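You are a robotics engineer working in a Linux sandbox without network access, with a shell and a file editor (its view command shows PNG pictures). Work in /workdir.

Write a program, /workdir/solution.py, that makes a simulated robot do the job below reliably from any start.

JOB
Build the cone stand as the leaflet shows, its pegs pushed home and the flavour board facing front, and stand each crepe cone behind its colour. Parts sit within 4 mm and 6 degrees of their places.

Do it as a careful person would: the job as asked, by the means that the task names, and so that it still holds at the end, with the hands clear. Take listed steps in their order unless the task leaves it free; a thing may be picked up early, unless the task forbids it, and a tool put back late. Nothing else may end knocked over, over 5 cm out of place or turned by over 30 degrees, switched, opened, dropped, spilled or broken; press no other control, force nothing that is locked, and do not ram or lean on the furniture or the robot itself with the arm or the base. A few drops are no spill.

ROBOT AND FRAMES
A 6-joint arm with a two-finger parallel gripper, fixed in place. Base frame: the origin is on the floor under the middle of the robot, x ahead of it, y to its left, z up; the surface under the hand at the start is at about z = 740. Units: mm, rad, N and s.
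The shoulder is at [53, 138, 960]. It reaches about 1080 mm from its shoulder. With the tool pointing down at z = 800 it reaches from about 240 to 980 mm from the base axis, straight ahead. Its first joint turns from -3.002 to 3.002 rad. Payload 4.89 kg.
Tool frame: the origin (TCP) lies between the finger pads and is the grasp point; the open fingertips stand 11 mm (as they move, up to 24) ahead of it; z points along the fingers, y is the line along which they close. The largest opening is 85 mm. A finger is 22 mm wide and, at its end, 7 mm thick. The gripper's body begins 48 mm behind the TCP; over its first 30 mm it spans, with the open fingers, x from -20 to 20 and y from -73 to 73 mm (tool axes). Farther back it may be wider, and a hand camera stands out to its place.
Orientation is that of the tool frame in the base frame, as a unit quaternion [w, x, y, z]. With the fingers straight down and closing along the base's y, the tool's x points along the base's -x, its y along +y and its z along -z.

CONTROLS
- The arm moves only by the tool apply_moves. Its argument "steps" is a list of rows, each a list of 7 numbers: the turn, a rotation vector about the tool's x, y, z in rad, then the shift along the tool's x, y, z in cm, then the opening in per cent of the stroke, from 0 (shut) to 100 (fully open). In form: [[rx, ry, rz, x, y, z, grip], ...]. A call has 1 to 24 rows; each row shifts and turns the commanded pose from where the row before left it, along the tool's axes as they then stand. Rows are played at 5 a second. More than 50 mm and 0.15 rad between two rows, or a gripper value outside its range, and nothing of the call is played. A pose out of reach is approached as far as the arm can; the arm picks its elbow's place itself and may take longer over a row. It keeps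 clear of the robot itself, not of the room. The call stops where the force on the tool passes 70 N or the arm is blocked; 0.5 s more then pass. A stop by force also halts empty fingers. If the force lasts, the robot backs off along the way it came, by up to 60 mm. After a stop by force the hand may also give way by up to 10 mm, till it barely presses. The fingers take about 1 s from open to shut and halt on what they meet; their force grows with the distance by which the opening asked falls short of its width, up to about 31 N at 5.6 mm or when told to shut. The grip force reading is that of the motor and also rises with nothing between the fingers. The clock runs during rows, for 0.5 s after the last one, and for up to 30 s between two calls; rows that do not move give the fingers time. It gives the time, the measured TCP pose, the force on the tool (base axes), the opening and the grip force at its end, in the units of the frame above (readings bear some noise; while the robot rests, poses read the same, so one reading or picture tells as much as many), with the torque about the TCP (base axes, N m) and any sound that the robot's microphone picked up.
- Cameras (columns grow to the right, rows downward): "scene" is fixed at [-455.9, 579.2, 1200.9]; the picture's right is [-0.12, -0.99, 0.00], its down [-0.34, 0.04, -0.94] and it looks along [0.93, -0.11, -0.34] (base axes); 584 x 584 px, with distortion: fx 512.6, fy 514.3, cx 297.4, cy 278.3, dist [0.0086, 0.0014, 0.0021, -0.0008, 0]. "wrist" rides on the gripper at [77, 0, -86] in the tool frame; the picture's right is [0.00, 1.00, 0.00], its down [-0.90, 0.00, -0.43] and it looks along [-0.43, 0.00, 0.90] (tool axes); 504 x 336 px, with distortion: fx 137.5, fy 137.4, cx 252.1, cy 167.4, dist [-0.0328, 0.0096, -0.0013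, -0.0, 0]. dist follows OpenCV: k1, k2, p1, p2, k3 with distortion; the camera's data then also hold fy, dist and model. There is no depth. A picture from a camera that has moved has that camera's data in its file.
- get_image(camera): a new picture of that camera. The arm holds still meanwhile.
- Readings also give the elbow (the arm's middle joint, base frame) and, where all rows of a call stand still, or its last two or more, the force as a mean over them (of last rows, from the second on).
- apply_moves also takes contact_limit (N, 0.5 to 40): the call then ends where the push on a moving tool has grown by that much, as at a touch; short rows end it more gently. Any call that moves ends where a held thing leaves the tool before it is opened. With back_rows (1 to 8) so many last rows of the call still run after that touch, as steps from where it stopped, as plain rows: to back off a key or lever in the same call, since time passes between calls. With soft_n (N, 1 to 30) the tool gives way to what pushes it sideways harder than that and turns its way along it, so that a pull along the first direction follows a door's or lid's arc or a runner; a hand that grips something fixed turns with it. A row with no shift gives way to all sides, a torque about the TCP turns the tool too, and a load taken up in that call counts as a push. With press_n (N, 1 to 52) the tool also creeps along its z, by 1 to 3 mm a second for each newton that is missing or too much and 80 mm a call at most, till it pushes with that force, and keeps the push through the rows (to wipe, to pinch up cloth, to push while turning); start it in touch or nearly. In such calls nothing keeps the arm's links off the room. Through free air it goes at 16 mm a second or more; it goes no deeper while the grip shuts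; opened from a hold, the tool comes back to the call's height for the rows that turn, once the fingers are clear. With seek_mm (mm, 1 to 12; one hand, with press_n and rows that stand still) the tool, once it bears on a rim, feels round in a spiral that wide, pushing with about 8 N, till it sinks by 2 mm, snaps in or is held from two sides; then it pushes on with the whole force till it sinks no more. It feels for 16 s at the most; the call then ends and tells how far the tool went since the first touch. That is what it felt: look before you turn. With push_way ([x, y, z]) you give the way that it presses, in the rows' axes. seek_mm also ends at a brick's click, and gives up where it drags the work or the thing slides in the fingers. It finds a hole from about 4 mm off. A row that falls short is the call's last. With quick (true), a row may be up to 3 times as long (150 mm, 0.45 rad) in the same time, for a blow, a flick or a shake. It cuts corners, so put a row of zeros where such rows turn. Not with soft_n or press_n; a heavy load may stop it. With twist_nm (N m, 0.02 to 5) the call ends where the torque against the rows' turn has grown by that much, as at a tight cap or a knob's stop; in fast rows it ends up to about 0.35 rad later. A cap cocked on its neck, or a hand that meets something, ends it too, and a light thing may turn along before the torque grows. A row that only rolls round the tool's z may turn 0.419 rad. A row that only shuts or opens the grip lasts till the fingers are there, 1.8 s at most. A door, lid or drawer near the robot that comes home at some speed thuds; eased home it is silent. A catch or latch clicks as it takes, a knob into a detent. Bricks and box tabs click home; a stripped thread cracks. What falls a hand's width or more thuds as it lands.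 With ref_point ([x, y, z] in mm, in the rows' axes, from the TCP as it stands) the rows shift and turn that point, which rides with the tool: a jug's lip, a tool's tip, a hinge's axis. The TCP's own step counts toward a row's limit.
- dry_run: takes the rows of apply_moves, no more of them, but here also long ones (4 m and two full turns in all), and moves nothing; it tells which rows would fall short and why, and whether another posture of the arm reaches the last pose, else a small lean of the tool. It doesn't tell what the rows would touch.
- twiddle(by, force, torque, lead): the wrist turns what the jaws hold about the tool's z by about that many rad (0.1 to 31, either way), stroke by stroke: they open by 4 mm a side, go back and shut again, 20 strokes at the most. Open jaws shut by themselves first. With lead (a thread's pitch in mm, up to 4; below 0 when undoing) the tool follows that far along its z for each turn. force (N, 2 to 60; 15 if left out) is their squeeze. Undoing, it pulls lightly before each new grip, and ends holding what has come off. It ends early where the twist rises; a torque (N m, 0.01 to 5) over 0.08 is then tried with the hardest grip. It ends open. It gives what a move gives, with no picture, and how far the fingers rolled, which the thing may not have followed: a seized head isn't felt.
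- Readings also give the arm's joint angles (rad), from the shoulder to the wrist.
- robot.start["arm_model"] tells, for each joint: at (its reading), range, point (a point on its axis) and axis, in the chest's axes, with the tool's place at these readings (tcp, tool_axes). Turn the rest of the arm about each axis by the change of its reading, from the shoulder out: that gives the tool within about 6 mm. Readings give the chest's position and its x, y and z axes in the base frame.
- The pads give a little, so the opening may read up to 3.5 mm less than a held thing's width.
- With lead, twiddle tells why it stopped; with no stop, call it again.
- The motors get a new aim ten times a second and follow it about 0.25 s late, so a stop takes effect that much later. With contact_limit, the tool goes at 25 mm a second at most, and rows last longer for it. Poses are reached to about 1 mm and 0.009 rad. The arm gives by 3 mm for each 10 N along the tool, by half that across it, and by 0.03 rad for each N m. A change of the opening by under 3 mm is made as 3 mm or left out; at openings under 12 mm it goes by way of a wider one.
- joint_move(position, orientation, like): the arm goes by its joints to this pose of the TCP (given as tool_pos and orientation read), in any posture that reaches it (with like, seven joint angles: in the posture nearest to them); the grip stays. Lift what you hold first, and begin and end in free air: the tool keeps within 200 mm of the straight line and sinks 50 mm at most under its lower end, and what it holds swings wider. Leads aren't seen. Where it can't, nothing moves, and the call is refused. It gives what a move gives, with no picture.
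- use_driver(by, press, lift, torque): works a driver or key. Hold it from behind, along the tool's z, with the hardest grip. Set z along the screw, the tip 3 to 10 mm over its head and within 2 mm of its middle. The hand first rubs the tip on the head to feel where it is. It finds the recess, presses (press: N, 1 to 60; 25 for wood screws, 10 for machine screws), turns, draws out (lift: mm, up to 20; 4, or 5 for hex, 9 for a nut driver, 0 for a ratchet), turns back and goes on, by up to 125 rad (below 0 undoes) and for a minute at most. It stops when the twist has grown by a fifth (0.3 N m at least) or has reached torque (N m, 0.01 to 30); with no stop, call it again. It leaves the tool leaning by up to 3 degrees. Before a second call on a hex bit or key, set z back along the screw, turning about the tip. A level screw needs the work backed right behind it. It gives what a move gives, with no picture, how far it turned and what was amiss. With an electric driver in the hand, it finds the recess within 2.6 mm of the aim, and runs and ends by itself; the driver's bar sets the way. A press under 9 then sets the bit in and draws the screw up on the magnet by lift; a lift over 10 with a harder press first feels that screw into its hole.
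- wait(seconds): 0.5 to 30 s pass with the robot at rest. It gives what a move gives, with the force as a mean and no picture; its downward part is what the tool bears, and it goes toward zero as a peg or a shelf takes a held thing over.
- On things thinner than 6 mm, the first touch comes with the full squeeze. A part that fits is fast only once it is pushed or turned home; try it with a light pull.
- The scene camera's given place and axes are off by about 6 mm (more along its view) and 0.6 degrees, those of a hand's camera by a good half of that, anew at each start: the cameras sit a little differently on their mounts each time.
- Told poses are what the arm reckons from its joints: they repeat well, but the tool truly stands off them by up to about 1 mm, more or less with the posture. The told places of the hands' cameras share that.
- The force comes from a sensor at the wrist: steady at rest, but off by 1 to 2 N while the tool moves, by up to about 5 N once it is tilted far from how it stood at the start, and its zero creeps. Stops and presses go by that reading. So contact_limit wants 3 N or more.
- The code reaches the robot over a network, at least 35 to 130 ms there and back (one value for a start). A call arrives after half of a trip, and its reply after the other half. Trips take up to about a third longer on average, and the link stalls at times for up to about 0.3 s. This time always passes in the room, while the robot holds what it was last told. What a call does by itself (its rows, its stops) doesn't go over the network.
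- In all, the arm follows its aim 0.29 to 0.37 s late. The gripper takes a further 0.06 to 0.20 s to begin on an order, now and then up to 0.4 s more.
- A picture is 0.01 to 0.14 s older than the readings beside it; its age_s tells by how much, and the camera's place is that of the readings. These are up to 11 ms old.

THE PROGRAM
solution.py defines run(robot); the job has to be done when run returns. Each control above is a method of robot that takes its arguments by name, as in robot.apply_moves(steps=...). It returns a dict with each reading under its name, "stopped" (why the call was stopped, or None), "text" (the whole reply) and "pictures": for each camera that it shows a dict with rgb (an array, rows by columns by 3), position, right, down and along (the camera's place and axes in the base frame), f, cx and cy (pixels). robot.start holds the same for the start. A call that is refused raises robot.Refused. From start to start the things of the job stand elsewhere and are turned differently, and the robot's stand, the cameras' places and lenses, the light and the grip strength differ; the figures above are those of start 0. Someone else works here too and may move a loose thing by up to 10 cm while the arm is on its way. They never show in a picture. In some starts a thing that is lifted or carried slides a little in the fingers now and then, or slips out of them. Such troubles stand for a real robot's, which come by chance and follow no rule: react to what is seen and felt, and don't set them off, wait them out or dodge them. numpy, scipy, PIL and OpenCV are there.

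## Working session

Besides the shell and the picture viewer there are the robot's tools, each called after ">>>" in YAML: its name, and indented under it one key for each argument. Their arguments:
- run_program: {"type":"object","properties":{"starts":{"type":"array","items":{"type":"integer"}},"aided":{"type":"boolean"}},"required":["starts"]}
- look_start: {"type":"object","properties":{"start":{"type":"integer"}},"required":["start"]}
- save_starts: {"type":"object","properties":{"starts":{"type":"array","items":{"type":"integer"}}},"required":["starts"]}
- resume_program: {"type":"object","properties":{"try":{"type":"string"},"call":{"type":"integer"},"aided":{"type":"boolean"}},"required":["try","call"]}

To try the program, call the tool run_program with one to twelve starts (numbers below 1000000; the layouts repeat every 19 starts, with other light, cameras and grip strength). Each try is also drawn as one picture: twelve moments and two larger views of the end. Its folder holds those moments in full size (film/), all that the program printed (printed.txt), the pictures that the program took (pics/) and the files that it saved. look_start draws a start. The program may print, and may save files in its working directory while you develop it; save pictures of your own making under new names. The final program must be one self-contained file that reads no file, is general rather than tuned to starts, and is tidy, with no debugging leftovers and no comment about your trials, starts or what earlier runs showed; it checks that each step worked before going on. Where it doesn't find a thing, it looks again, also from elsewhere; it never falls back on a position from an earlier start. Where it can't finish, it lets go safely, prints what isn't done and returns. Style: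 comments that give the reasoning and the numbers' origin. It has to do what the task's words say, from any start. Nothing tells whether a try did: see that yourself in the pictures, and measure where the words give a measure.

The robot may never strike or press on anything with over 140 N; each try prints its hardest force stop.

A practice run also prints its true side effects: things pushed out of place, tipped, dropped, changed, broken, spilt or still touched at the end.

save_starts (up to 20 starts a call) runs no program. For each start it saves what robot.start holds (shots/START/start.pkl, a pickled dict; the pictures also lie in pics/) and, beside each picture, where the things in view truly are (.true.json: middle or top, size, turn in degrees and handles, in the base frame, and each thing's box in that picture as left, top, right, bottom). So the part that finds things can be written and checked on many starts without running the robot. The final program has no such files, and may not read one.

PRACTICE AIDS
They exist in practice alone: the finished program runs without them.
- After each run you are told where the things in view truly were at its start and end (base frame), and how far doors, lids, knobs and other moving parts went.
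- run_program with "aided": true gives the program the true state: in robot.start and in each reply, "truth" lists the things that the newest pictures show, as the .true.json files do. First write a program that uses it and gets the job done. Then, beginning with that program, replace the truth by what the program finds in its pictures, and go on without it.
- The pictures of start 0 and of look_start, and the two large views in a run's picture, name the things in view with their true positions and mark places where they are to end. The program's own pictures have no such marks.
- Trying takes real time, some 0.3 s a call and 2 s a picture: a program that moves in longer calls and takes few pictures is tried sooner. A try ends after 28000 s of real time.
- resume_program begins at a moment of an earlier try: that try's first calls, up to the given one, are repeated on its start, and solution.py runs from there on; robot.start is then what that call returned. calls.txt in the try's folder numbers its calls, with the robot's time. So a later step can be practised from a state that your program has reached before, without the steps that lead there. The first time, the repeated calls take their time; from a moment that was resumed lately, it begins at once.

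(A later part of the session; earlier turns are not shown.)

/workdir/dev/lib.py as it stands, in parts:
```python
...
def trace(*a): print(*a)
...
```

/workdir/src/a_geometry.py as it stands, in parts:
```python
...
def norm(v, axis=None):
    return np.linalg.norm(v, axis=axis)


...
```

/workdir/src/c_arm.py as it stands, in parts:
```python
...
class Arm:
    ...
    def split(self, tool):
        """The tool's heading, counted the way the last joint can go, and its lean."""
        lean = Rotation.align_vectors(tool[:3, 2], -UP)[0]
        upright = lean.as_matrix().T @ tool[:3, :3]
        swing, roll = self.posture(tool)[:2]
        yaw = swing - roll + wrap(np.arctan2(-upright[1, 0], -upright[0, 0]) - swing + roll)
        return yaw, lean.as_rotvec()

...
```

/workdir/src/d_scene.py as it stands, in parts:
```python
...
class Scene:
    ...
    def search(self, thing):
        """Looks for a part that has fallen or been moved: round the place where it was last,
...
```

>>> run_program:
  starts: [310,311,312,313,314,315,316,317,318,319,320,305]
  aided: true

```text
start 310: the program ran to its end; ended at 1140 s after 617 calls; force stops 0; side effects: none; picture: runs/051_start310/film.png
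truly, at the start (base frame, mm): stand plinth middle [468.0, 443.0, 753.0], turned -32.0 degrees; stand cheek middle [219.0, 607.0, 825.0], turned -42.0 degrees; stand cheek middle [261.0, 570.0, 825.0], turned -42.0 degrees; cone shelf middle [211.0, 420.0, 746.0], turned -43.0 degrees; locking peg middle [9.0, 591.0, 748.0], turned -36.0 degrees; locking peg middle [576.0, 170.0, 748.0], turned 114.0 degrees; red crepe cone middle [737.0, 280.0, 814.0], turned -45.0 degrees; yellow crepe cone middle [735.0, 174.0, 814.0], turned -45.0 degrees; brown crepe cone middle [631.0, 279.0, 814.0], turned -45.0 degrees; cone shelf middle [448.0, 188.0, 746.0], turned -49.0 degrees; locking peg middle [119.0, 605.0, 748.0], turned -139.0 degrees; locking peg middle [644.0, 102.0, 748.0], turned -70.0 degrees; red crepe cone middle [789.0, 227.0, 814.0], turned -45.0 degrees; yellow crepe cone middle [683.0, 227.0, 814.0], turned -45.0 degrees; brown crepe cone middle [685.0, 333.0, 814.0], turned -45.0 degrees; flavour board middle [244.0, 767.0, 773.0], turned 50.0 degrees
truly, at the end (base frame, mm): stand plinth middle [468.0, 443.0, 753.0], turned -32.0 degrees; stand cheek middle [378.0, 510.0, 829.0], turned -32.0 degrees; stand cheek middle [568.0, 392.0, 829.0], turned -32.0 degrees; cone shelf middle [453.0, 419.0, 846.0], turned 148.0 degrees; locking peg middle [394.0, 543.0, 900.0], turned 148.0 degrees; red crepe cone middle [435.0, 518.0, 886.0], turned -5.0 degrees; yellow crepe cone middle [453.0, 419.0, 846.0], turned 13.0 degrees; brown crepe cone middle [511.0, 383.0, 846.0], turned 132.0 degrees; cone shelf middle [493.0, 482.0, 886.0], turned 148.0 degrees; locking peg middle [355.0, 480.0, 860.0], turned 148.0 degrees; locking peg middle [591.0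, 421.0, 900.0], turned -32.0 degrees; red crepe cone middle [396.0, 455.0, 846.0], turned 41.0 degrees; yellow crepe cone middle [493.0, 482.0, 886.0], turned -151.0 degrees; brown crepe cone middle [551.0, 446.0, 886.0], turned -77.0 degrees; flavour board middle [428.0, 378.0, 777.0], turned -32.0 degrees; grooved block middle [240.0, 589.0, 750.0], turned -42.0 degrees
The stand is built and filled.
built 15 cpu 171 seen 15 worst shelf 1.4 cheek 0.9 board 0.6 peg 2.3 cone 1.6 tilt 0 yrbyrb TROUBLE shelf the shelf is no longer where it was [448.1 187.6 776.1]

start 311: the program ran to its end; ended at 1636 s after 756 calls; force stops 0; side effects: none; picture: runs/051_start311/film.png
truly, at the start (base frame, mm): stand plinth middle [587.0, 358.0, 753.0], turned -45.0 degrees; stand cheek middle [363.0, 520.0, 825.0], turned -45.0 degrees; stand cheek middle [403.0, 481.0, 825.0], turned -45.0 degrees; cone shelf middle [313.0, 335.0, 746.0], turned 131.0 degrees; locking peg middle [136.0, 524.0, 748.0], turned -132.0 degrees; locking peg middle [822.0, -80.0, 748.0], turned 53.0 degrees; red crepe cone middle [835.0, 190.0, 814.0], turned -46.0 degrees; yellow crepe cone middle [832.0, 84.0, 814.0], turned -46.0 degrees; brown crepe cone middle [729.0, 191.0, 814.0], turned -46.0 degrees; cone shelf middle [554.0, 114.0, 746.0], turned -55.0 degrees; locking peg middle [214.0, 553.0, 748.0], turned -179.0 degrees; locking peg middle [736.0, 68.0, 748.0], turned 35.0 degrees; red crepe cone middle [886.0, 137.0, 814.0], turned -46.0 degrees; yellow crepe cone middle [780.0, 138.0, 814.0], turned -46.0 degrees; brown crepe cone middle [784.0, 244.0, 814.0], turned -46.0 degrees; flavour board middle [351.0, 596.0, 773.0], turned 41.0 degrees
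truly, at the end (base frame, mm): stand plinth middle [587.0, 358.0, 753.0], turned -45.0 degrees; stand cheek middle [514.0, 444.0, 829.0], turned -45.0 degrees; stand cheek middle [673.0, 286.0, 829.0], turned -45.0 degrees; cone shelf middle [620.0, 392.0, 886.0], turned -45.0 degrees; locking peg middle [538.0, 473.0, 900.0], turned 134.0 degrees; locking peg middle [702.0, 310.0, 900.0], turned -45.0 degrees; red crepe cone middle [571.0, 439.0, 886.0], turned -18.0 degrees; yellow crepe cone middle [568.0, 339.0, 846.0], turned 1.0 degrees; brown crepe cone middle [616.0, 291.0, 846.0], turned 120.0 degrees; cone shelf middle [568.0, 339.0, 846.0], turned 135.0 degrees; locking peg middle [485.0, 421.0, 860.0], turned 135.0 degrees; locking peg middle [650.0, 258.0, 860.0], turned -45.0 degrees; red crepe cone middle [519.0, 387.0, 846.0], turned 29.0 degrees; yellow crepe cone middle [620.0, 392.0, 886.0], turned -90.0 degrees; brown crepe cone middle [668.0, 344.0, 886.0], turned -92.0 degrees; flavour board middle [533.0, 304.0, 777.0], turned -45.0 degrees
The stand is built and filled.
built 15 cpu 467 seen 15 worst shelf 0.8 cheek 0.9 board 0.4 peg 2.6 cone 1.6 tilt 0 yrbyrb TROUBLE shelf the shelf did not go home [619.3 392.4 942.4]|DROPPED board the part slipped out of the fingers [533.2 341.9 970.7]|TROUBLE board no grip on the board is within reach [587.1 321.9 954.9]|TROUBLE board no grip on the board is within reach [590.9 324.6 951.1]|TROUBLE board no grip on the board is within reach [569.2 340.7 955.7]|TROUBLE board the board is no longer where it was [618.1 307.8 941.9]

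start 312: the program ran to its end; ended at 1046 s after 592 calls; force stops 0; side effects: none; picture: runs/051_start312/film.png
truly, at the start (base frame, mm): stand plinth middle [497.0, 416.0, 753.0], turned -51.0 degrees; stand cheek middle [291.0, 609.0, 825.0], turned -43.0 degrees; stand cheek middle [332.0, 571.0, 825.0], turned -43.0 degrees; cone shelf middle [240.0, 361.0, 746.0], turned -54.0 degrees; locking peg middle [96.0, 553.0, 748.0], turned 121.0 degrees; locking peg middle [631.0, -5.0, 748.0], turned -49.0 degrees; red crepe cone middle [700.0, 226.0, 814.0], turned -46.0 degrees; yellow crepe cone middle [697.0, 120.0, 814.0], turned -46.0 degrees; brown crepe cone middle [594.0, 226.0, 814.0], turned -46.0 degrees; cone shelf middle [482.0, 132.0, 746.0], turned -40.0 degrees; locking peg middle [123.0, 643.0, 748.0], turned 108.0 degrees; locking peg middle [691.0, 11.0, 748.0], turned -36.0 degrees; red crepe cone middle [752.0, 173.0, 814.0], turned -46.0 degrees; yellow crepe cone middle [646.0, 173.0, 814.0], turned -46.0 degrees; brown crepe cone middle [649.0, 279.0, 814.0], turned -46.0 degrees; flavour board middle [276.0, 710.0, 773.0], turned 47.0 degrees
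truly, at the end (base frame, mm): stand plinth middle [497.0, 416.0, 753.0], turned -51.0 degrees; stand cheek middle [435.0, 510.0, 829.0], turned -51.0 degrees; stand cheek middle [575.0, 335.0, 829.0], turned -51.0 degrees; cone shelf middle [477.0, 399.0, 846.0], turned 128.0 degrees; locking peg middle [404.0, 490.0, 860.0], turned 129.0 degrees; locking peg middle [549.0, 309.0, 860.0], turned -51.0 degrees; red crepe cone middle [492.0, 499.0, 886.0], turned -24.0 degrees; yellow crepe cone middle [477.0, 399.0, 846.0], turned -6.0 degrees; brown crepe cone middle [519.0, 346.0, 846.0], turned 111.0 degrees; cone shelf middle [535.0, 446.0, 886.0], turned 129.0 degrees; locking peg middle [462.0, 536.0, 900.0], turned 129.0 degrees; locking peg middle [607.0, 356.0, 900.0], turned -50.0 degrees; red crepe cone middle [434.0, 453.0, 846.0], turned 21.0 degrees; yellow crepe cone middle [535.0, 446.0, 886.0], turned -96.0 degrees; brown crepe cone middle [577.0, 393.0, 886.0], turned 170.0 degrees; flavour board middle [438.0, 369.0, 777.0], turned -51.0 degrees
The stand is built and filled.
built 15 cpu 148 seen 15 worst shelf 1.5 cheek 1.0 board 0.8 peg 2.3 cone 1.8 tilt 0 yrbyrb MOVED shelf 0.93 [-52.1 43.4 0.0]|BOARD HIGH 2.64 15.14

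start 313: the program ran to its end; ended at 1074 s after 584 calls; force stops 0; side effects: none; picture: runs/051_start313/film.png
truly, at the start (base frame, mm): stand plinth middle [484.0, 496.0, 753.0], turned -34.0 degrees; stand cheek middle [304.0, 726.0, 825.0], turned -63.0 degrees; stand cheek middle [330.0, 676.0, 825.0], turned -63.0 degrees; cone shelf middle [224.0, 482.0, 746.0], turned -44.0 degrees; locking peg middle [34.0, 760.0, 748.0], turned -56.0 degrees; locking peg middle [635.0, 83.0, 748.0], turned -53.0 degrees; red crepe cone middle [745.0, 310.0, 814.0], turned -51.0 degrees; yellow crepe cone middle [732.0, 205.0, 814.0], turned -51.0 degrees; brown crepe cone middle [639.0, 320.0, 814.0], turned -51.0 degrees; cone shelf middle [453.0, 270.0, 746.0], turned -49.0 degrees; locking peg middle [160.0, 633.0, 748.0], turned 121.0 degrees; locking peg middle [621.0, 213.0, 748.0], turned -25.0 degrees; red crepe cone middle [791.0, 253.0, 814.0], turned -51.0 degrees; yellow crepe cone middle [686.0, 262.0, 814.0], turned -51.0 degrees; brown crepe cone middle [698.0, 368.0, 814.0], turned -51.0 degrees; flavour board middle [214.0, 778.0, 773.0], turned 34.0 degrees
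truly, at the end (base frame, mm): stand plinth middle [484.0, 496.0, 753.0], turned -34.0 degrees; stand cheek middle [397.0, 567.0, 829.0], turned -34.0 degrees; stand cheek middle [582.0, 441.0, 829.0], turned -34.0 degrees; cone shelf middle [510.0, 534.0, 886.0], turned 146.0 degrees; locking peg middle [415.0, 599.0, 900.0], turned 146.0 degrees; locking peg middle [605.0, 470.0, 900.0], turned -34.0 degrees; red crepe cone middle [454.0, 573.0, 886.0], turned -7.0 degrees; yellow crepe cone middle [469.0, 473.0, 846.0], turned 3.0 degrees; brown crepe cone middle [525.0, 435.0, 846.0], turned -54.0 degrees; cone shelf middle [469.0, 473.0, 846.0], turned 146.0 degrees; locking peg middle [373.0, 538.0, 860.0], turned 146.0 degrees; locking peg middle [564.0, 408.0, 860.0], turned -34.0 degrees; red crepe cone middle [412.0, 511.0, 846.0], turned 36.0 degrees; yellow crepe cone middle [510.0, 534.0, 886.0], turned -176.0 degrees; brown crepe cone middle [566.0, 496.0, 886.0], turned -87.0 degrees; flavour board middle [441.0, 433.0, 777.0], turned -34.0 degrees
The stand is built and filled.
built 15 cpu 169 seen 15 worst shelf 1.1 cheek 0.8 board 0.5 peg 1.9 cone 1.5 tilt 0 yrbyrb BOARD HIGH 2.98 15.68

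start 314: the program ran to its end; ended at 1111 s after 591 calls; force stops 0; side effects: none; picture: runs/051_start314/film.png
truly, at the start (base frame, mm): stand plinth middle [640.0, 508.0, 753.0], turned -48.0 degrees; stand cheek middle [471.0, 701.0, 825.0], turned -56.0 degrees; stand cheek middle [502.0, 654.0, 825.0], turned -56.0 degrees; cone shelf middle [388.0, 476.0, 746.0], turned -40.0 degrees; locking peg middle [277.0, 490.0, 748.0], turned -47.0 degrees; red crepe cone middle [882.0, 317.0, 814.0], turned -46.0 degrees; yellow crepe cone middle [879.0, 211.0, 814.0], turned -46.0 degrees; brown crepe cone middle [776.0, 317.0, 814.0], turned -46.0 degrees; cone shelf middle [631.0, 206.0, 746.0], turned -52.0 degrees; locking peg middle [282.0, 694.0, 748.0], turned 112.0 degrees; red crepe cone middle [933.0, 263.0, 814.0], turned -46.0 degrees; yellow crepe cone middle [827.0, 264.0, 814.0], turned -46.0 degrees; brown crepe cone middle [831.0, 370.0, 814.0], turned -46.0 degrees; flavour board middle [421.0, 791.0, 773.0], turned 48.0 degrees; grooved block middle [421.0, 791.0, 749.0], turned -42.0 degrees
truly, at the end (base frame, mm): stand plinth middle [640.0, 508.0, 753.0], turned -48.0 degrees; stand cheek middle [573.0, 598.0, 829.0], turned -49.0 degrees; stand cheek middle [721.0, 431.0, 829.0], turned -48.0 degrees; cone shelf middle [619.0, 489.0, 846.0], turned 132.0 degrees; locking peg middle [543.0, 575.0, 860.0], turned 132.0 degrees; locking peg middle [751.0, 452.0, 900.0], turned -49.0 degrees; red crepe cone middle [630.0, 590.0, 886.0], turned 130.0 degrees; yellow crepe cone middle [619.0, 489.0, 846.0], turned -3.0 degrees; brown crepe cone middle [664.0, 438.0, 846.0], turned 116.0 degrees; cone shelf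 middle [675.0, 539.0, 886.0], turned 131.0 degrees; locking peg middle [598.0, 624.0, 900.0], turned 131.0 degrees; red crepe cone middle [574.0, 540.0, 846.0], turned -22.0 degrees; yellow crepe cone middle [675.0, 539.0, 886.0], turned -94.0 degrees; brown crepe cone middle [720.0, 488.0, 886.0], turned -93.0 degrees; flavour board middle [583.0, 458.0, 777.0], turned -49.0 degrees; grooved block middle [421.0, 790.0, 749.0], turned -42.0 degrees
The stand is built and filled.
built 15 cpu 185 seen 15 worst shelf 1.4 cheek 1.4 board 1.0 peg 3.2 cone 2.2 tilt 0 yrbyrb BOARD HIGH 2.82 15.42

start 315: the program ran to its end; ended at 1006 s after 542 calls; force stops 0; side effects: none; picture: runs/051_start315/film.png
truly, at the start (base frame, mm): stand plinth middle [574.0, 579.0, 753.0], turned -42.0 degrees; stand cheek middle [381.0, 744.0, 825.0], turned -55.0 degrees; stand cheek middle [413.0, 698.0, 825.0], turned -55.0 degrees; cone shelf middle [333.0, 513.0, 746.0], turned -48.0 degrees; locking peg middle [151.0, 769.0, 748.0], turned 75.0 degrees; locking peg middle [773.0, 136.0, 748.0], turned -17.0 degrees; red crepe cone middle [784.0, 378.0, 814.0], turned -46.0 degrees; yellow crepe cone middle [781.0, 272.0, 814.0], turned -46.0 degrees; brown crepe cone middle [678.0, 378.0, 814.0], turned -46.0 degrees; cone shelf middle [583.0, 292.0, 746.0], turned -50.0 degrees; locking peg middle [164.0, 670.0, 748.0], turned 150.0 degrees; red crepe cone middle [836.0, 325.0, 814.0], turned -46.0 degrees; yellow crepe cone middle [730.0, 325.0, 814.0], turned -46.0 degrees; brown crepe cone middle [733.0, 431.0, 814.0], turned -46.0 degrees; flavour board middle [331.0, 839.0, 773.0], turned 17.0 degrees; grooved block middle [397.0, 721.0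, 750.0], turned -55.0 degrees
truly, at the end (base frame, mm): stand plinth middle [575.0, 579.0, 753.0], turned -42.0 degrees; stand cheek middle [499.0, 662.0, 829.0], turned -42.0 degrees; stand cheek middle [664.0, 511.0, 829.0], turned -42.0 degrees; cone shelf middle [557.0, 559.0, 846.0], turned 137.0 degrees; locking peg middle [522.0, 692.0, 900.0], turned 138.0 degrees; locking peg middle [692.0, 536.0, 900.0], turned -42.0 degrees; red crepe cone middle [557.0, 661.0, 886.0], turned -16.0 degrees; yellow crepe cone middle [557.0, 559.0, 846.0], turned 3.0 degrees; brown crepe cone middle [607.0, 513.0, 846.0], turned 120.0 degrees; cone shelf middle [607.0, 615.0, 886.0], turned 137.0 degrees; locking peg middle [472.0, 638.0, 860.0], turned 137.0 degrees; locking peg middle [642.0, 481.0, 860.0], turned -42.0 degrees; red crepe cone middle [507.0, 605.0, 846.0], turned 29.0 degrees; yellow crepe cone middle [607.0, 615.0, 886.0], turned -88.0 degrees; brown crepe cone middle [657.0, 569.0, 886.0], turned -88.0 degrees; flavour board middle [523.0, 523.0, 777.0], turned -42.0 degrees
The stand is built and filled.
built 15 cpu 141 seen 15 worst shelf 1.2 cheek 1.0 board 1.2 peg 2.7 cone 2.2 tilt 0 yrbyrb

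start 316: the program ran to its end; ended at 1209 s after 637 calls; force stops 0; side effects: none; picture: runs/051_start316/film.png
truly, at the start (base frame, mm): stand plinth middle [607.0, 523.0, 753.0], turned -48.0 degrees; stand cheek middle [388.0, 699.0, 825.0], turned -50.0 degrees; stand cheek middle [424.0, 657.0, 825.0], turned -50.0 degrees; cone shelf middle [361.0, 523.0, 746.0], turned -45.0 degrees; locking peg middle [157.0, 730.0, 748.0], turned -127.0 degrees; locking peg middle [843.0, 117.0, 748.0], turned 156.0 degrees; red crepe cone middle [918.0, 341.0, 814.0], turned -48.0 degrees; yellow crepe cone middle [911.0, 235.0, 814.0], turned -48.0 degrees; brown crepe cone middle [812.0, 345.0, 814.0], turned -48.0 degrees; cone shelf middle [575.0, 247.0, 746.0], turned -41.0 degrees; locking peg middle [267.0, 716.0, 748.0], turned 134.0 degrees; locking peg middle [759.0, 266.0, 748.0], turned -20.0 degrees; red crepe cone middle [968.0, 286.0, 814.0], turned -48.0 degrees; yellow crepe cone middle [862.0, 290.0, 814.0], turned -48.0 degrees; brown crepe cone middle [869.0, 396.0, 814.0], turned -48.0 degrees; flavour board middle [337.0, 811.0, 773.0], turned 31.0 degrees
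truly, at the end (base frame, mm): stand plinth middle [607.0, 523.0, 753.0], turned -48.0 degrees; stand cheek middle [540.0, 613.0, 829.0], turned -48.0 degrees; stand cheek middle [690.0, 447.0, 829.0], turned -48.0 degrees; cone shelf middle [588.0, 506.0, 846.0], turned 132.0 degrees; locking peg middle [566.0, 641.0, 900.0], turned 132.0 degrees; locking peg middle [720.0, 470.0, 900.0], turned -47.0 degrees; red crepe cone middle [598.0, 606.0, 886.0], turned 112.0 degrees; yellow crepe cone middle [588.0, 506.0, 846.0], turned -21.0 degrees; brown crepe cone middle [689.0, 505.0, 886.0], turned -94.0 degrees; cone shelf middle [643.0, 555.0, 886.0], turned 132.0 degrees; locking peg middle [510.0, 591.0, 860.0], turned 132.0 degrees; locking peg middle [665.0, 420.0, 860.0], turned -48.0 degrees; red crepe cone middle [542.0, 556.0, 846.0], turned -50.0 degrees; yellow crepe cone middle [643.0, 555.0, 886.0], turned -94.0 degrees; brown crepe cone middle [634.0, 455.0, 846.0], turned 70.0 degrees; flavour board middle [551.0, 472.0, 777.0], turned -48.0 degrees
The stand is built and filled.
built 15 cpu 202 seen 15 worst shelf 1.5 cheek 0.8 board 0.5 peg 1.8 cone 2.2 tilt 0 yrbyrb SWUNG cone 0.79

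start 317: the program ran to its end; ended at 1178 s after 610 calls; force stops 0; side effects: none; picture: runs/051_start317/film.png
truly, at the start (base frame, mm): stand plinth middle [548.0, 388.0, 753.0], turned -44.0 degrees; stand cheek middle [366.0, 595.0, 825.0], turned -60.0 degrees; stand cheek middle [394.0, 546.0, 825.0], turned -60.0 degrees; cone shelf middle [325.0, 364.0, 746.0], turned -47.0 degrees; locking peg middle [63.0, 527.0, 748.0], turned -82.0 degrees; locking peg middle [691.0, -59.0, 748.0], turned -168.0 degrees; red crepe cone middle [804.0, 137.0, 814.0], turned -52.0 degrees; yellow crepe cone middle [790.0, 32.0, 814.0], turned -52.0 degrees; brown crepe cone middle [699.0, 149.0, 814.0], turned -52.0 degrees; cone shelf middle [556.0, 119.0, 746.0], turned -46.0 degrees; locking peg middle [158.0, 437.0, 748.0], turned 132.0 degrees; locking peg middle [740.0, -23.0, 748.0], turned -44.0 degrees; red crepe cone middle [850.0, 79.0, 814.0], turned -52.0 degrees; yellow crepe cone middle [744.0, 90.0, 814.0], turned -52.0 degrees; brown crepe cone middle [758.0, 196.0, 814.0], turned -52.0 degrees; flavour board middle [269.0, 631.0, 773.0], turned 42.0 degrees
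truly, at the end (base frame, mm): stand plinth middle [548.0, 388.0, 753.0], turned -44.0 degrees; stand cheek middle [474.0, 473.0, 829.0], turned -44.0 degrees; stand cheek middle [636.0, 319.0, 829.0], turned -44.0 degrees; cone shelf middle [581.0, 423.0, 886.0], turned 137.0 degrees; locking peg middle [665.0, 343.0, 900.0], turned -43.0 degrees; red crepe cone middle [531.0, 470.0, 886.0], turned -25.0 degrees; yellow crepe cone middle [530.0, 370.0, 846.0], turned -7.0 degrees; brown crepe cone middle [579.0, 323.0, 846.0], turned 112.0 degrees; cone shelf middle [530.0, 370.0, 846.0], turned 137.0 degrees; locking peg middle [446.0, 449.0, 860.0], turned 137.0 degrees; locking peg middle [614.0, 290.0, 860.0], turned -43.0 degrees; red crepe cone middle [480.0, 416.0, 846.0], turned 28.0 degrees; yellow crepe cone middle [581.0, 423.0, 886.0], turned 173.0 degrees; brown crepe cone middle [630.0, 376.0, 886.0], turned -97.0 degrees; flavour board middle [496.0, 334.0, 777.0], turned -44.0 degrees; grooved block middle [269.0, 631.0, 749.0], turned -48.0 degrees
The stand is built and filled.
built 15 cpu 182 seen 15 worst shelf 1.6 cheek 1.7 board 1.0 peg 2.8 cone 2.1 tilt 0 yrbyrb TROUBLE shelf the shelf is no longer where it was [325.8 365.3 776.2]

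start 318: the program ran to its end; ended at 1027 s after 574 calls; force stops 0; side effects: none; picture: runs/051_start318/film.png
truly, at the start (base frame, mm): stand plinth middle [535.0, 371.0, 753.0], turned -35.0 degrees; stand cheek middle [374.0, 584.0, 825.0], turned -41.0 degrees; stand cheek middle [416.0, 547.0, 825.0], turned -41.0 degrees; cone shelf middle [260.0, 369.0, 746.0], turned -36.0 degrees; locking peg middle [249.0, 509.0, 748.0], turned 35.0 degrees; locking peg middle [655.0, -10.0, 748.0], turned -111.0 degrees; red crepe cone middle [789.0, 215.0, 814.0], turned -44.0 degrees; yellow crepe cone middle [788.0, 109.0, 814.0], turned -44.0 degrees; brown crepe cone middle [683.0, 212.0, 814.0], turned -44.0 degrees; cone shelf middle [497.0, 156.0, 746.0], turned -53.0 degrees; locking peg middle [168.0, 539.0, 748.0], turned 151.0 degrees; locking peg middle [758.0, 11.0, 748.0], turned -176.0 degrees; red crepe cone middle [842.0, 163.0, 814.0], turned -44.0 degrees; yellow crepe cone middle [736.0, 160.0, 814.0], turned -44.0 degrees; brown crepe cone middle [736.0, 266.0, 814.0], turned -44.0 degrees; flavour board middle [286.0, 644.0, 773.0], turned 40.0 degrees
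truly, at the end (base frame, mm): stand plinth middle [535.0, 371.0, 753.0], turned -35.0 degrees; stand cheek middle [449.0, 443.0, 829.0], turned -35.0 degrees; stand cheek middle [633.0, 315.0, 829.0], turned -35.0 degrees; cone shelf middle [563.0, 410.0, 886.0], turned 145.0 degrees; locking peg middle [425.0, 415.0, 860.0], turned 145.0 degrees; red crepe cone middle [507.0, 449.0, 886.0], turned -8.0 degrees; yellow crepe cone middle [520.0, 349.0, 846.0], turned 8.0 degrees; brown crepe cone middle [576.0, 311.0, 846.0], turned -54.0 degrees; cone shelf middle [520.0, 349.0, 846.0], turned 145.0 degrees; locking peg middle [468.0, 475.0, 900.0], turned 145.0 degrees; red crepe cone middle [465.0, 388.0, 846.0], turned 37.0 degrees; yellow crepe cone middle [563.0, 410.0, 886.0], turned 114.0 degrees; brown crepe cone middle [619.0, 371.0, 886.0], turned -80.0 degrees; flavour board middle [492.0, 308.0, 777.0], turned -35.0 degrees; grooved block middle [395.0, 565.0, 750.0], turned -41.0 degrees; grooved block middle [287.0, 643.0, 749.0], turned -50.0 degrees
The stand is built and filled.
built 15 cpu 161 seen 15 worst shelf 1.1 cheek 0.5 board 1.0 peg 2.8 cone 1.7 tilt 0 yrbyrb MOVED peg 0.92 [-74.1 -13.0 0.0]|MOVED peg 0.90 [-20.2 -5.2 0.0]

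start 319: the program ran to its end; ended at 1097 s after 607 calls; force stops 0; side effects: none; picture: runs/051_start319/film.png
truly, at the start (base frame, mm): stand plinth middle [462.0, 461.0, 753.0], turned -50.0 degrees; stand cheek middle [273.0, 644.0, 825.0], turned -50.0 degrees; stand cheek middle [309.0, 600.0, 825.0], turned -50.0 degrees; cone shelf middle [242.0, 433.0, 746.0], turned -35.0 degrees; locking peg middle [56.0, 608.0, 748.0], turned 111.0 degrees; locking peg middle [619.0, 160.0, 748.0], turned -22.0 degrees; red crepe cone middle [729.0, 270.0, 814.0], turned -54.0 degrees; yellow crepe cone middle [712.0, 165.0, 814.0], turned -54.0 degrees; brown crepe cone middle [624.0, 284.0, 814.0], turned -54.0 degrees; cone shelf middle [440.0, 177.0, 746.0], turned -46.0 degrees; locking peg middle [190.0, 667.0, 748.0], turned 151.0 degrees; locking peg middle [660.0, 49.0, 748.0], turned -69.0 degrees; red crepe cone middle [773.0, 210.0, 814.0], turned -54.0 degrees; yellow crepe cone middle [668.0, 225.0, 814.0], turned -54.0 degrees; brown crepe cone middle [685.0, 330.0, 814.0], turned -54.0 degrees; flavour board middle [278.0, 800.0, 773.0], turned 45.0 degrees
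truly, at the end (base frame, mm): stand plinth middle [462.0, 461.0, 753.0], turned -50.0 degrees; stand cheek middle [398.0, 553.0, 829.0], turned -50.0 degrees; stand cheek middle [542.0, 382.0, 829.0], turned -50.0 degrees; cone shelf middle [442.0, 444.0, 846.0], turned 130.0 degrees; locking peg middle [425.0, 580.0, 900.0], turned 129.0 degrees; locking peg middle [516.0, 354.0, 860.0], turned -50.0 degrees; red crepe cone middle [455.0, 544.0, 886.0], turned -25.0 degrees; yellow crepe cone middle [442.0, 444.0, 846.0], turned -13.0 degrees; brown crepe cone middle [543.0, 440.0, 886.0], turned -98.0 degrees; cone shelf middle [499.0, 492.0, 886.0], turned 130.0 degrees; locking peg middle [368.0, 532.0, 860.0], turned 130.0 degrees; locking peg middle [572.0, 404.0, 900.0], turned -50.0 degrees; red crepe cone middle [398.0, 496.0, 846.0], turned 20.0 degrees; yellow crepe cone middle [499.0, 492.0, 886.0], turned 166.0 degrees; brown crepe cone middle [486.0, 392.0, 846.0], turned 108.0 degrees; flavour board middle [404.0, 413.0, 777.0], turned -50.0 degrees
The stand is built and filled.
built 15 cpu 197 seen 15 worst shelf 1.2 cheek 0.5 board 0.9 peg 2.6 cone 1.9 tilt 0 yrbyrb

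start 320: the program ran to its end; ended at 1223 s after 627 calls; force stops 0; side effects: none; picture: runs/051_start320/film.png
truly, at the start (base frame, mm): stand plinth middle [635.0, 509.0, 753.0], turned -42.0 degrees; stand cheek middle [419.0, 688.0, 825.0], turned -32.0 degrees; stand cheek middle [467.0, 659.0, 825.0], turned -32.0 degrees; cone shelf middle [369.0, 500.0, 746.0], turned 145.0 degrees; locking peg middle [154.0, 670.0, 748.0], turned -104.0 degrees; locking peg middle [718.0, 107.0, 748.0], turned -44.0 degrees; red crepe cone middle [888.0, 324.0, 814.0], turned -40.0 degrees; yellow crepe cone middle [897.0, 219.0, 814.0], turned -40.0 degrees; brown crepe cone middle [783.0, 313.0, 814.0], turned -40.0 degrees; cone shelf middle [614.0, 272.0, 746.0], turned -38.0 degrees; locking peg middle [278.0, 695.0, 748.0], turned 119.0 degrees; locking peg middle [731.0, 266.0, 748.0], turned -64.0 degrees; red crepe cone middle [945.0, 277.0, 814.0], turned -40.0 degrees; yellow crepe cone middle [840.0, 266.0, 814.0], turned -40.0 degrees; brown crepe cone middle [831.0, 372.0, 814.0], turned -40.0 degrees; flavour board middle [351.0, 785.0, 773.0], turned 68.0 degrees
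truly, at the end (base frame, mm): stand plinth middle [635.0, 509.0, 753.0], turned -42.0 degrees; stand cheek middle [560.0, 592.0, 829.0], turned -42.0 degrees; stand cheek middle [725.0, 442.0, 829.0], turned -42.0 degrees; cone shelf middle [668.0, 545.0, 886.0], turned -42.0 degrees; locking peg middle [582.0, 622.0, 900.0], turned 138.0 degrees; red crepe cone middle [617.0, 591.0, 886.0], turned -87.0 degrees; yellow crepe cone middle [618.0, 490.0, 846.0], turned -7.0 degrees; brown crepe cone middle [669.0, 445.0, 846.0], turned 126.0 degrees; cone shelf middle [618.0, 490.0, 846.0], turned 138.0 degrees; locking peg middle [532.0, 568.0, 860.0], turned 138.0 degrees; red crepe cone middle [568.0, 536.0, 846.0], turned -39.0 degrees; yellow crepe cone middle [668.0, 545.0, 886.0], turned -79.0 degrees; brown crepe cone middle [718.0, 500.0, 886.0], turned -87.0 degrees; flavour board middle [584.0, 453.0, 777.0], turned -42.0 degrees
The stand is built and filled.
built 15 cpu 211 seen 15 worst shelf 1.8 cheek 1.7 board 0.5 peg 2.7 cone 2.5 tilt 1 yrbyrb MOVED peg 0.88 [-48.9 36.1 0.0]

start 305: the program ran to its end; ended at 1021 s after 557 calls; force stops 0; side effects: none; picture: runs/051_start305/film.png
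truly, at the start (base frame, mm): stand plinth middle [620.0, 494.0, 753.0], turned -45.0 degrees; stand cheek middle [433.0, 675.0, 825.0], turned -23.0 degrees; stand cheek middle [485.0, 653.0, 825.0], turned -23.0 degrees; cone shelf middle [423.0, 494.0, 746.0], turned -45.0 degrees; locking peg middle [132.0, 659.0, 748.0], turned -83.0 degrees; locking peg middle [743.0, 111.0, 748.0], turned -173.0 degrees; red crepe cone middle [878.0, 322.0, 814.0], turned -39.0 degrees; yellow crepe cone middle [888.0, 216.0, 814.0], turned -39.0 degrees; brown crepe cone middle [773.0, 309.0, 814.0], turned -39.0 degrees; cone shelf middle [623.0, 252.0, 746.0], turned -37.0 degrees; locking peg middle [223.0, 615.0, 748.0], turned 111.0 degrees; locking peg middle [835.0, 142.0, 748.0], turned -174.0 degrees; red crepe cone middle [936.0, 275.0, 814.0], turned -39.0 degrees; yellow crepe cone middle [831.0, 263.0, 814.0], turned -39.0 degrees; brown crepe cone middle [821.0, 368.0, 814.0], turned -39.0 degrees; flavour board middle [382.0, 827.0, 773.0], turned 23.0 degrees
truly, at the end (base frame, mm): stand plinth middle [620.0, 494.0, 753.0], turned -44.0 degrees; stand cheek middle [548.0, 580.0, 829.0], turned -45.0 degrees; stand cheek middle [707.0, 422.0, 829.0], turned -44.0 degrees; cone shelf middle [602.0, 475.0, 846.0], turned -45.0 degrees; locking peg middle [572.0, 609.0, 900.0], turned 134.0 degrees; locking peg middle [684.0, 394.0, 860.0], turned -44.0 degrees; red crepe cone middle [606.0, 575.0, 886.0], turned 142.0 degrees; yellow crepe cone middle [602.0, 475.0, 846.0], turned -8.0 degrees; brown crepe cone middle [650.0, 427.0, 846.0], turned 123.0 degrees; cone shelf middle [654.0, 527.0, 886.0], turned 135.0 degrees; locking peg middle [520.0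, 556.0, 860.0], turned 136.0 degrees; locking peg middle [735.0, 446.0, 900.0], turned -45.0 degrees; red crepe cone middle [553.0, 522.0, 846.0], turned -36.0 degrees; yellow crepe cone middle [654.0, 527.0, 886.0], turned -81.0 degrees; brown crepe cone middle [702.0, 479.0, 886.0], turned -99.0 degrees; flavour board middle [567.0, 440.0, 777.0], turned -44.0 degrees
The stand is built and filled.
built 15 cpu 114 seen 15 worst shelf 1.6 cheek 1.9 board 0.7 peg 2.6 cone 2.5 tilt 0 yrbyrb BOARD HIGH 3.16 15.56
```

```bash
cd /workdir && for d in runs/051_*; do echo "$(basename $d) $(grep -A40 'point.*board' $d/trace.txt | grep -E '^(felt|wall|in |board top|poke)' | cut -c1-62 | awk '/^felt/{printf "F%s ",$4} /^poke/{printf "%s%s ",substr($2,1,1),$3} /^wall/{printf "WALL %s f(%s %s) ",$2,$6,$7} /^in /{printf "in(%s %s) ",$5,$6} /^board top/{printf "top %s,%s ",$3,$4}')" | cut -c1-200; done; grep -B12 -A3 "did not go home" runs/051_start311/trace.txt | cut -c1-170; sed -n '/^DROPPED/,/point.*cone/p' runs/051_start311/trace.txt | grep -v "^patches" | cut -c1-170 | head -60
```

```text
051_start305 F-0.5] T-9.70 WALL -8.64 f([1.1 -0.7) F-2.90 in([0.5 -0.7) top 3.16,15.56 top 0.061,0.26 
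051_start310 F-0.031] F-5.10 F-0.2] T-9.40 WALL 0.81 f([2.1 1.0) F-3.50 in([3.5 1.6) top -0.12,-0.12 
051_start311 F0.2] F-0.5] F-2.90 F9.1] T-9.60 WALL -5.67 f([0.1 -1.0) T-3.60 in([-3.2 -2.6) top -0.43,-0.43 
051_start312 F-0.344] F-4.90 F-0.052] F-4.70 T-9.50 WALL -9.62 f([-0.300 0.300) F-2.60 in([-1.3 0.3) top 2.64,15.14 top -0.46,-0.16 
051_start313 F0.3] T-9.40 WALL -7.38 f([-0.4 2.4) T-2.90 in([-0.3 4.4) top 2.98,15.68 top 0.077,-0.023 
051_start314 F-1.1] T-9.00 WALL -2.87 f([0.7 1.8) T-3.30 in([-0.4 2.6) top 2.82,15.42 top -0.28,-0.38 
051_start315 F-0.9] T-9.80 WALL 0.73 f([0.5 -0.1) T-5.10 in([1.6 0.1) top -0.36,-0.46 
051_start316 F-0.4] F-8.30 F-0.194] F-5.00 T-9.00 WALL -0.26 f([0.3 -2.5) T-4.30 in([-2.3 -4.0) top -0.29,-0.39 
051_start317 F-0.9] T-9.60 WALL -0.20 f([0.3 -2.4) T-4.30 in([-3.2 -5.9) top 0.24,-0.16 
051_start318 F-0.9] F-7.40 F-0.334] T-9.90 WALL 1.87 f([0.300 -0.200) T-4.10 in([1.5 -2.6) top -0.42,-0.62 
051_start319 F-0.458] T-10.00 WALL 0.97 f([0.1 -2.5) T-4.50 in([0.1 -3.8) top 0.38,0.076 
051_start320 F-0.6] T-9.10 WALL -0.43 f([0.7 -3.1) T-4.50 in([-0.5 -4.0) top -0.75,-0.85 
#34 held 0.85 [0.008 -0.058 -0.064] [0.000 0.003 -0.000] [1.0 0.4 0.1]
stand 0.91 [0.263 0.300 -0.247] 0.001
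#35 held 0.86 [-0.017 0.023 -0.028] [-0.000 -0.000 0.000] [0.9 0.5 0.0]
stand 0.87 [-0.002 -0.003 -0.006] -0.000
centred [0.076 -0.179 -0.207] [0.001 -0.002 0.001]
poke True -8.90 [-0.300 0.000 -0.300] [0.020 -0.060 0.030]
#36 held 0.80 [-0.025 -0.039 -0.010] [0.000 0.000 -0.000] [0.9 0.4 0.0]
poke True -0.10 [-0.200 0.200 -0.300] [-0.030 0.000 -0.010]
poke True -5.20 [-0.100 -0.400 -0.500] [0.080 0.020 0.000]
#37 held 0.79 [0.008 0.046 -0.026] [-0.000 -0.000 -0.000] [0.9 0.5 0.0]
poke False -17.30 [-0.4 0.0 0.6] [0.040 -0.020 0.000]
after [-0.9 -0.2 6.1] [-0.4 0.0 0.6] [0.110 -0.030 -0.010]
TROUBLE shelf the shelf did not go home [619.3 392.4 942.4]
== point 4 shelf call 139 t 281.30
#38 held 0.86 [-0.1 -0.1 5.7] [0.000 0.002 -0.002] [0.8 0.4 5.7]
stand 0.89 [0.084 -0.078 -0.045] 0.001
DROPPED board the part slipped out of the fingers [533.2 341.9 970.7]
== point 11 board call 368 t 731.70
searching board [551.5 323.8 769.0]
#88 #89 #90 #91 stand 0.83 [-0.047 -0.126 0.310] 0.001
locate board [73.4 64.9 550.8 332.4 820.0 -1.0 0.0 0.0] [63.7 63.8 543.0 339.3 831.4 -0.7 0.0 0.7] [72.5 54.9 559.2 325.1 804.8 -0.1 -0.0 1.0]
#92 #93 #94 #95 stand 0.80 [-0.082 -0.035 -0.144] -0.000
locate board [60.3 59.8 596.5 346.9 805.8 0.0 0.4 -0.9]
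found [596.5 346.9 805.8] [0.0 -0.4 0.9] truth (546.00 332.00 881.00) 0
plan board inf None None 96
TROUBLE board no grip on the board is within reach [587.1 321.9 954.9]
== point 12 board call 385 t 775.50
searching board [596.5 346.9 805.8]
#96 #97 #98 #99 stand 0.85 [0.073 0.170 -0.121] -0.000
locate board [73.7 58.8 556.2 339.5 816.4 0.1 0.1 1.0] [69.5 60.7 555.5 338.9 811.9 0.0 0.1 -1.0] [71.3 58.6 555.0 339.8 819.1 0.1 -0.2 1.0]
#100 #101 #102 #103 stand 0.83 [-0.010 -0.109 0.203] 0.001
locate board [60.9 60.9 609.3 323.3 786.0 0.3 0.2 0.9]
found [609.3 323.3 786.0] [0.3 0.2 0.9] truth (546.00 332.00 881.00) 0
plan board inf None None 96
TROUBLE board no grip on the board is within reach [590.9 324.6 951.1]
== point 13 board call 403 t 856.10
searching board [609.3 323.3 786.0]
#104 #105 #106 #107 stand 0.85 [-0.015 0.162 -0.155] -0.001
locate board [63.4 61.7 534.7 355.3 820.0 1.0 0.1 0.0] [68.1 56.3 565.5 328.6 797.4 0.4 0.1 0.9] [68.1 56.2 582.9 313.4 786.8 0.2 -0.1 1.0]
#108 #109 #110 #111 stand 0.81 [-0.109 -0.087 0.403] -0.000
locate board [63.3 61.6 603.0 331.8 784.9 -0.2 -0.2 0.9] [59.2 64.4 608.1 315.4 804.9 -0.5 0.2 -0.8] [60.4 63.1 590.6 322.9 823.1 -1.0 0.3 0.0]
found [603.0 331.8 784.9] [-0.2 -0.2 0.9] truth (546.00 332.00 881.00) 0
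plan board inf None None 96
TROUBLE board no grip on the board is within reach [569.2 340.7 955.7]
== point 14 board call 421 t 935.90
searching board [603.0 331.8 784.9]
#112 #113 #114 #115 stand 0.86 [0.233 0.004 -0.267] 0.001
locate board [71.6 58.1 584.3 311.9 827.4 0.1 -0.2 1.0] [68.2 57.5 553.7 339.2 822.3 0.1 0.1 1.0] [63.3 61.5 561.4 324.6 876.5 -0.1 0.2 1.0]
#116 #117 #118 #119 stand 0.83 [-0.099 -0.151 0.109] -0.000
locate board [66.8 63.9 562.2 351.8 823.3 1.0 -0.3 0.0] [63.4 66.9 586.4 340.7 794.4 0.0 -0.2 -1.0] [62.0 59.7 562.0 369.1 787.6 0.1 -0.2 1.0]
found [562.2 351.8 823.3] [1.0 -0.3 0.0] truth (546.00 332.00 881.00) 0
plan board 99.16 12.00 [0.7 0.3 -0.6] 96
#120 spot board 0.71 [4.3 -4.4 0.0]
#121 spot board 0.66 [6.1 -6.2 0.0]
plan board 99.16 12.00 [0.7 0.3 -0.6] 96
#122 spot board 0.76 [2.7 -2.8 0.0]
#123 spot board 0.54 [2.8 -2.4 0.0]
TROUBLE board the board is no longer where it was [618.1 307.8 941.9]
== point 15 board call 450 t 1077.40
searching board [575.3 338.5 823.3]
#124 #125 #126 #127 stand 0.81 [0.120 0.188 -0.041] 0.001
locate board [69.6 60.7 539.1 316.0 778.0 -0.1 -0.2 1.0] [69.1 60.0 547.6 307.9 777.4 0.1 0.2 1.0] [65.2 63.8 526.3 332.8 778.6 -0.1 -0.0 1.0]
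#128 #129 #130 #131 stand 0.76 [-0.256 -0.112 0.175] -0.001
locate board
#132 #133 #134 #135 #136 #137 #138 stand 0.81 [0.190 0.097 0.036] 0.000
locate board [87.5 69.9 546.3 332.6 879.9 0.0 -0.0 1.0] [68.3 67.3 572.9 347.1 824.4 0.9 -0.3 -0.0] [68.9 64.6 588.8 330.3 845.1 0.8 -0.4 0.5]
#139 #140 #141 #142 stand 0.84 [-0.072 -0.009 -0.392] 0.001
locate board [97.3 67.8 545.9 332.9 880.4 -0.0 -0.0 1.0] [97.4 67.8 545.9 332.9 880.4 0.0 0.0 1.0] [92.6 67.7 544.7 331.8 880.2 -0.0 0.0 1.0]
found [545.9 332.9 880.4] [0.0 0.0 1.0] truth (546.00 332.00 881.00) 0
plan board 8.10 0.000 [-0.0 0.0 -1.0] 0
#143 spot board 1.00 [0.335 -0.465 0.000]
#144 spot board 1.00 [-0.033 -0.195 0.000]
gripped 8.10 26.90 [-0.3 0.7 -0.1]
lifted 8.10 [-0.2 -0.2 -1.4]
#145 #146 stand 0.87 [-0.092 -0.174 -0.030] -0.003
#147 stand 0.92 [-0.016 -0.142 -0.082] 0.001
```

```bash
cd /workdir && python3 - <<'E'
import glob,re,numpy as np,collections
R=collections.defaultdict(list)
for f in sorted(glob.glob('runs/04[0-9]*/trace.txt')+glob.glob('runs/05*/trace.txt')+glob.glob('runs/03[6-9]*/trace.txt')):
    last=None
    for l in open(f):
        m=re.search(r'locate (\w+) \[([^\]]*)\]',l)
        if m: last=(m[1],[float(x) for x in m[2].split()])
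        m=re.search(r'found \[([^\]]*)\].*truth \(([^)]*)\)',l)
        if m and last:
            d=np.linalg.norm(np.array(m[1].split(),float)-np.array(m[2].split(),float))
            R[last[0]].append((round(last[1][0]),round(last[1][1]),d))
for k,v in R.items():
    print(k,'right',sorted((a,b) for a,b,d in v if d<6)[:14],len([1 for a,b,d in v if d<6])); print('   wrong',sorted((a,b,round(d)) for a,b,d in v if d>=6))
E
```

```text
peg right [(78, 85), (83, 75), (85, 78), (86, 84), (87, 77), (87, 78), (88, 78), (88, 80), (89, 76), (89, 77), (89, 84), (89, 85), (90, 76), (90, 78)] 68
   wrong [(60, 71, 336), (64, 56, 340), (67, 85, 9), (68, 62, 338), (83, 87, 20), (88, 84, 21)]
shelf right [(78, 78), (79, 82), (79, 82), (79, 83), (79, 88), (80, 82), (80, 82), (80, 82), (80, 82), (80, 84), (80, 84), (82, 79), (83, 79), (83, 83)] 80
   wrong [(61, 71, 8), (73, 80, 58), (74, 91, 66), (79, 87, 66)]
cheek right [(89, 85)] 1
   wrong []
cone right [(96, 70), (99, 70)] 2
   wrong []
board right [(86, 69), (93, 60), (95, 59), (95, 65), (96, 59), (96, 66), (97, 68), (98, 64), (100, 56), (100, 63), (101, 64), (101, 65), (102, 64), (103, 60)] 16
   wrong [(60, 60, 92), (61, 61, 114), (63, 62, 112), (67, 64, 63), (85, 56, 28), (86, 57, 28), (86, 61, 32), (88, 64, 27), (91, 76, 10), (92, 71, 8)]
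```

```bash
cd /workdir && ls && wc -l src/*.py && cat final.sh build.sh dev/sub.py
```

```text
build.sh
dev
final.sh
old
pics
runs
shots
solution.py
src
start0
v
   397 src/a_geometry.py
   544 src/b_vision.py
   166 src/c_arm.py
   438 src/d_scene.py
   285 src/e_plan.py
   514 src/f_job.py
  2344 total
#!/bin/sh
# builds the final program: the sources without their trace lines
cd /workdir && cat src/*.py | grep -v -E '^\s*trace\(|# trace$' > solution.py && python3 -m py_compile solution.py && rm -rf __pycache__ && wc -l solution.py
grep -n trace solution.py; awk 'length>100{print FNR": "$0}' solution.py; python3 -m pyflakes solution.py 2>/dev/null
#!/bin/sh
# build.sh [dev files...]: concatenates the sources into solution.py
cd /workdir && cat src/*.py "$@" > solution.py && python3 -m py_compile solution.py && rm -rf __pycache__ && wc -l solution.py
def sub(f,a,b):
    f='/workdir/src/'+[x for x in __import__('os').listdir('/workdir/src') if x[0]==f][0]
    s=open(f).read(); assert s.count(a)==1,(f,a,s.count(a)); open(f,'w').write(s.replace(a,b))
```

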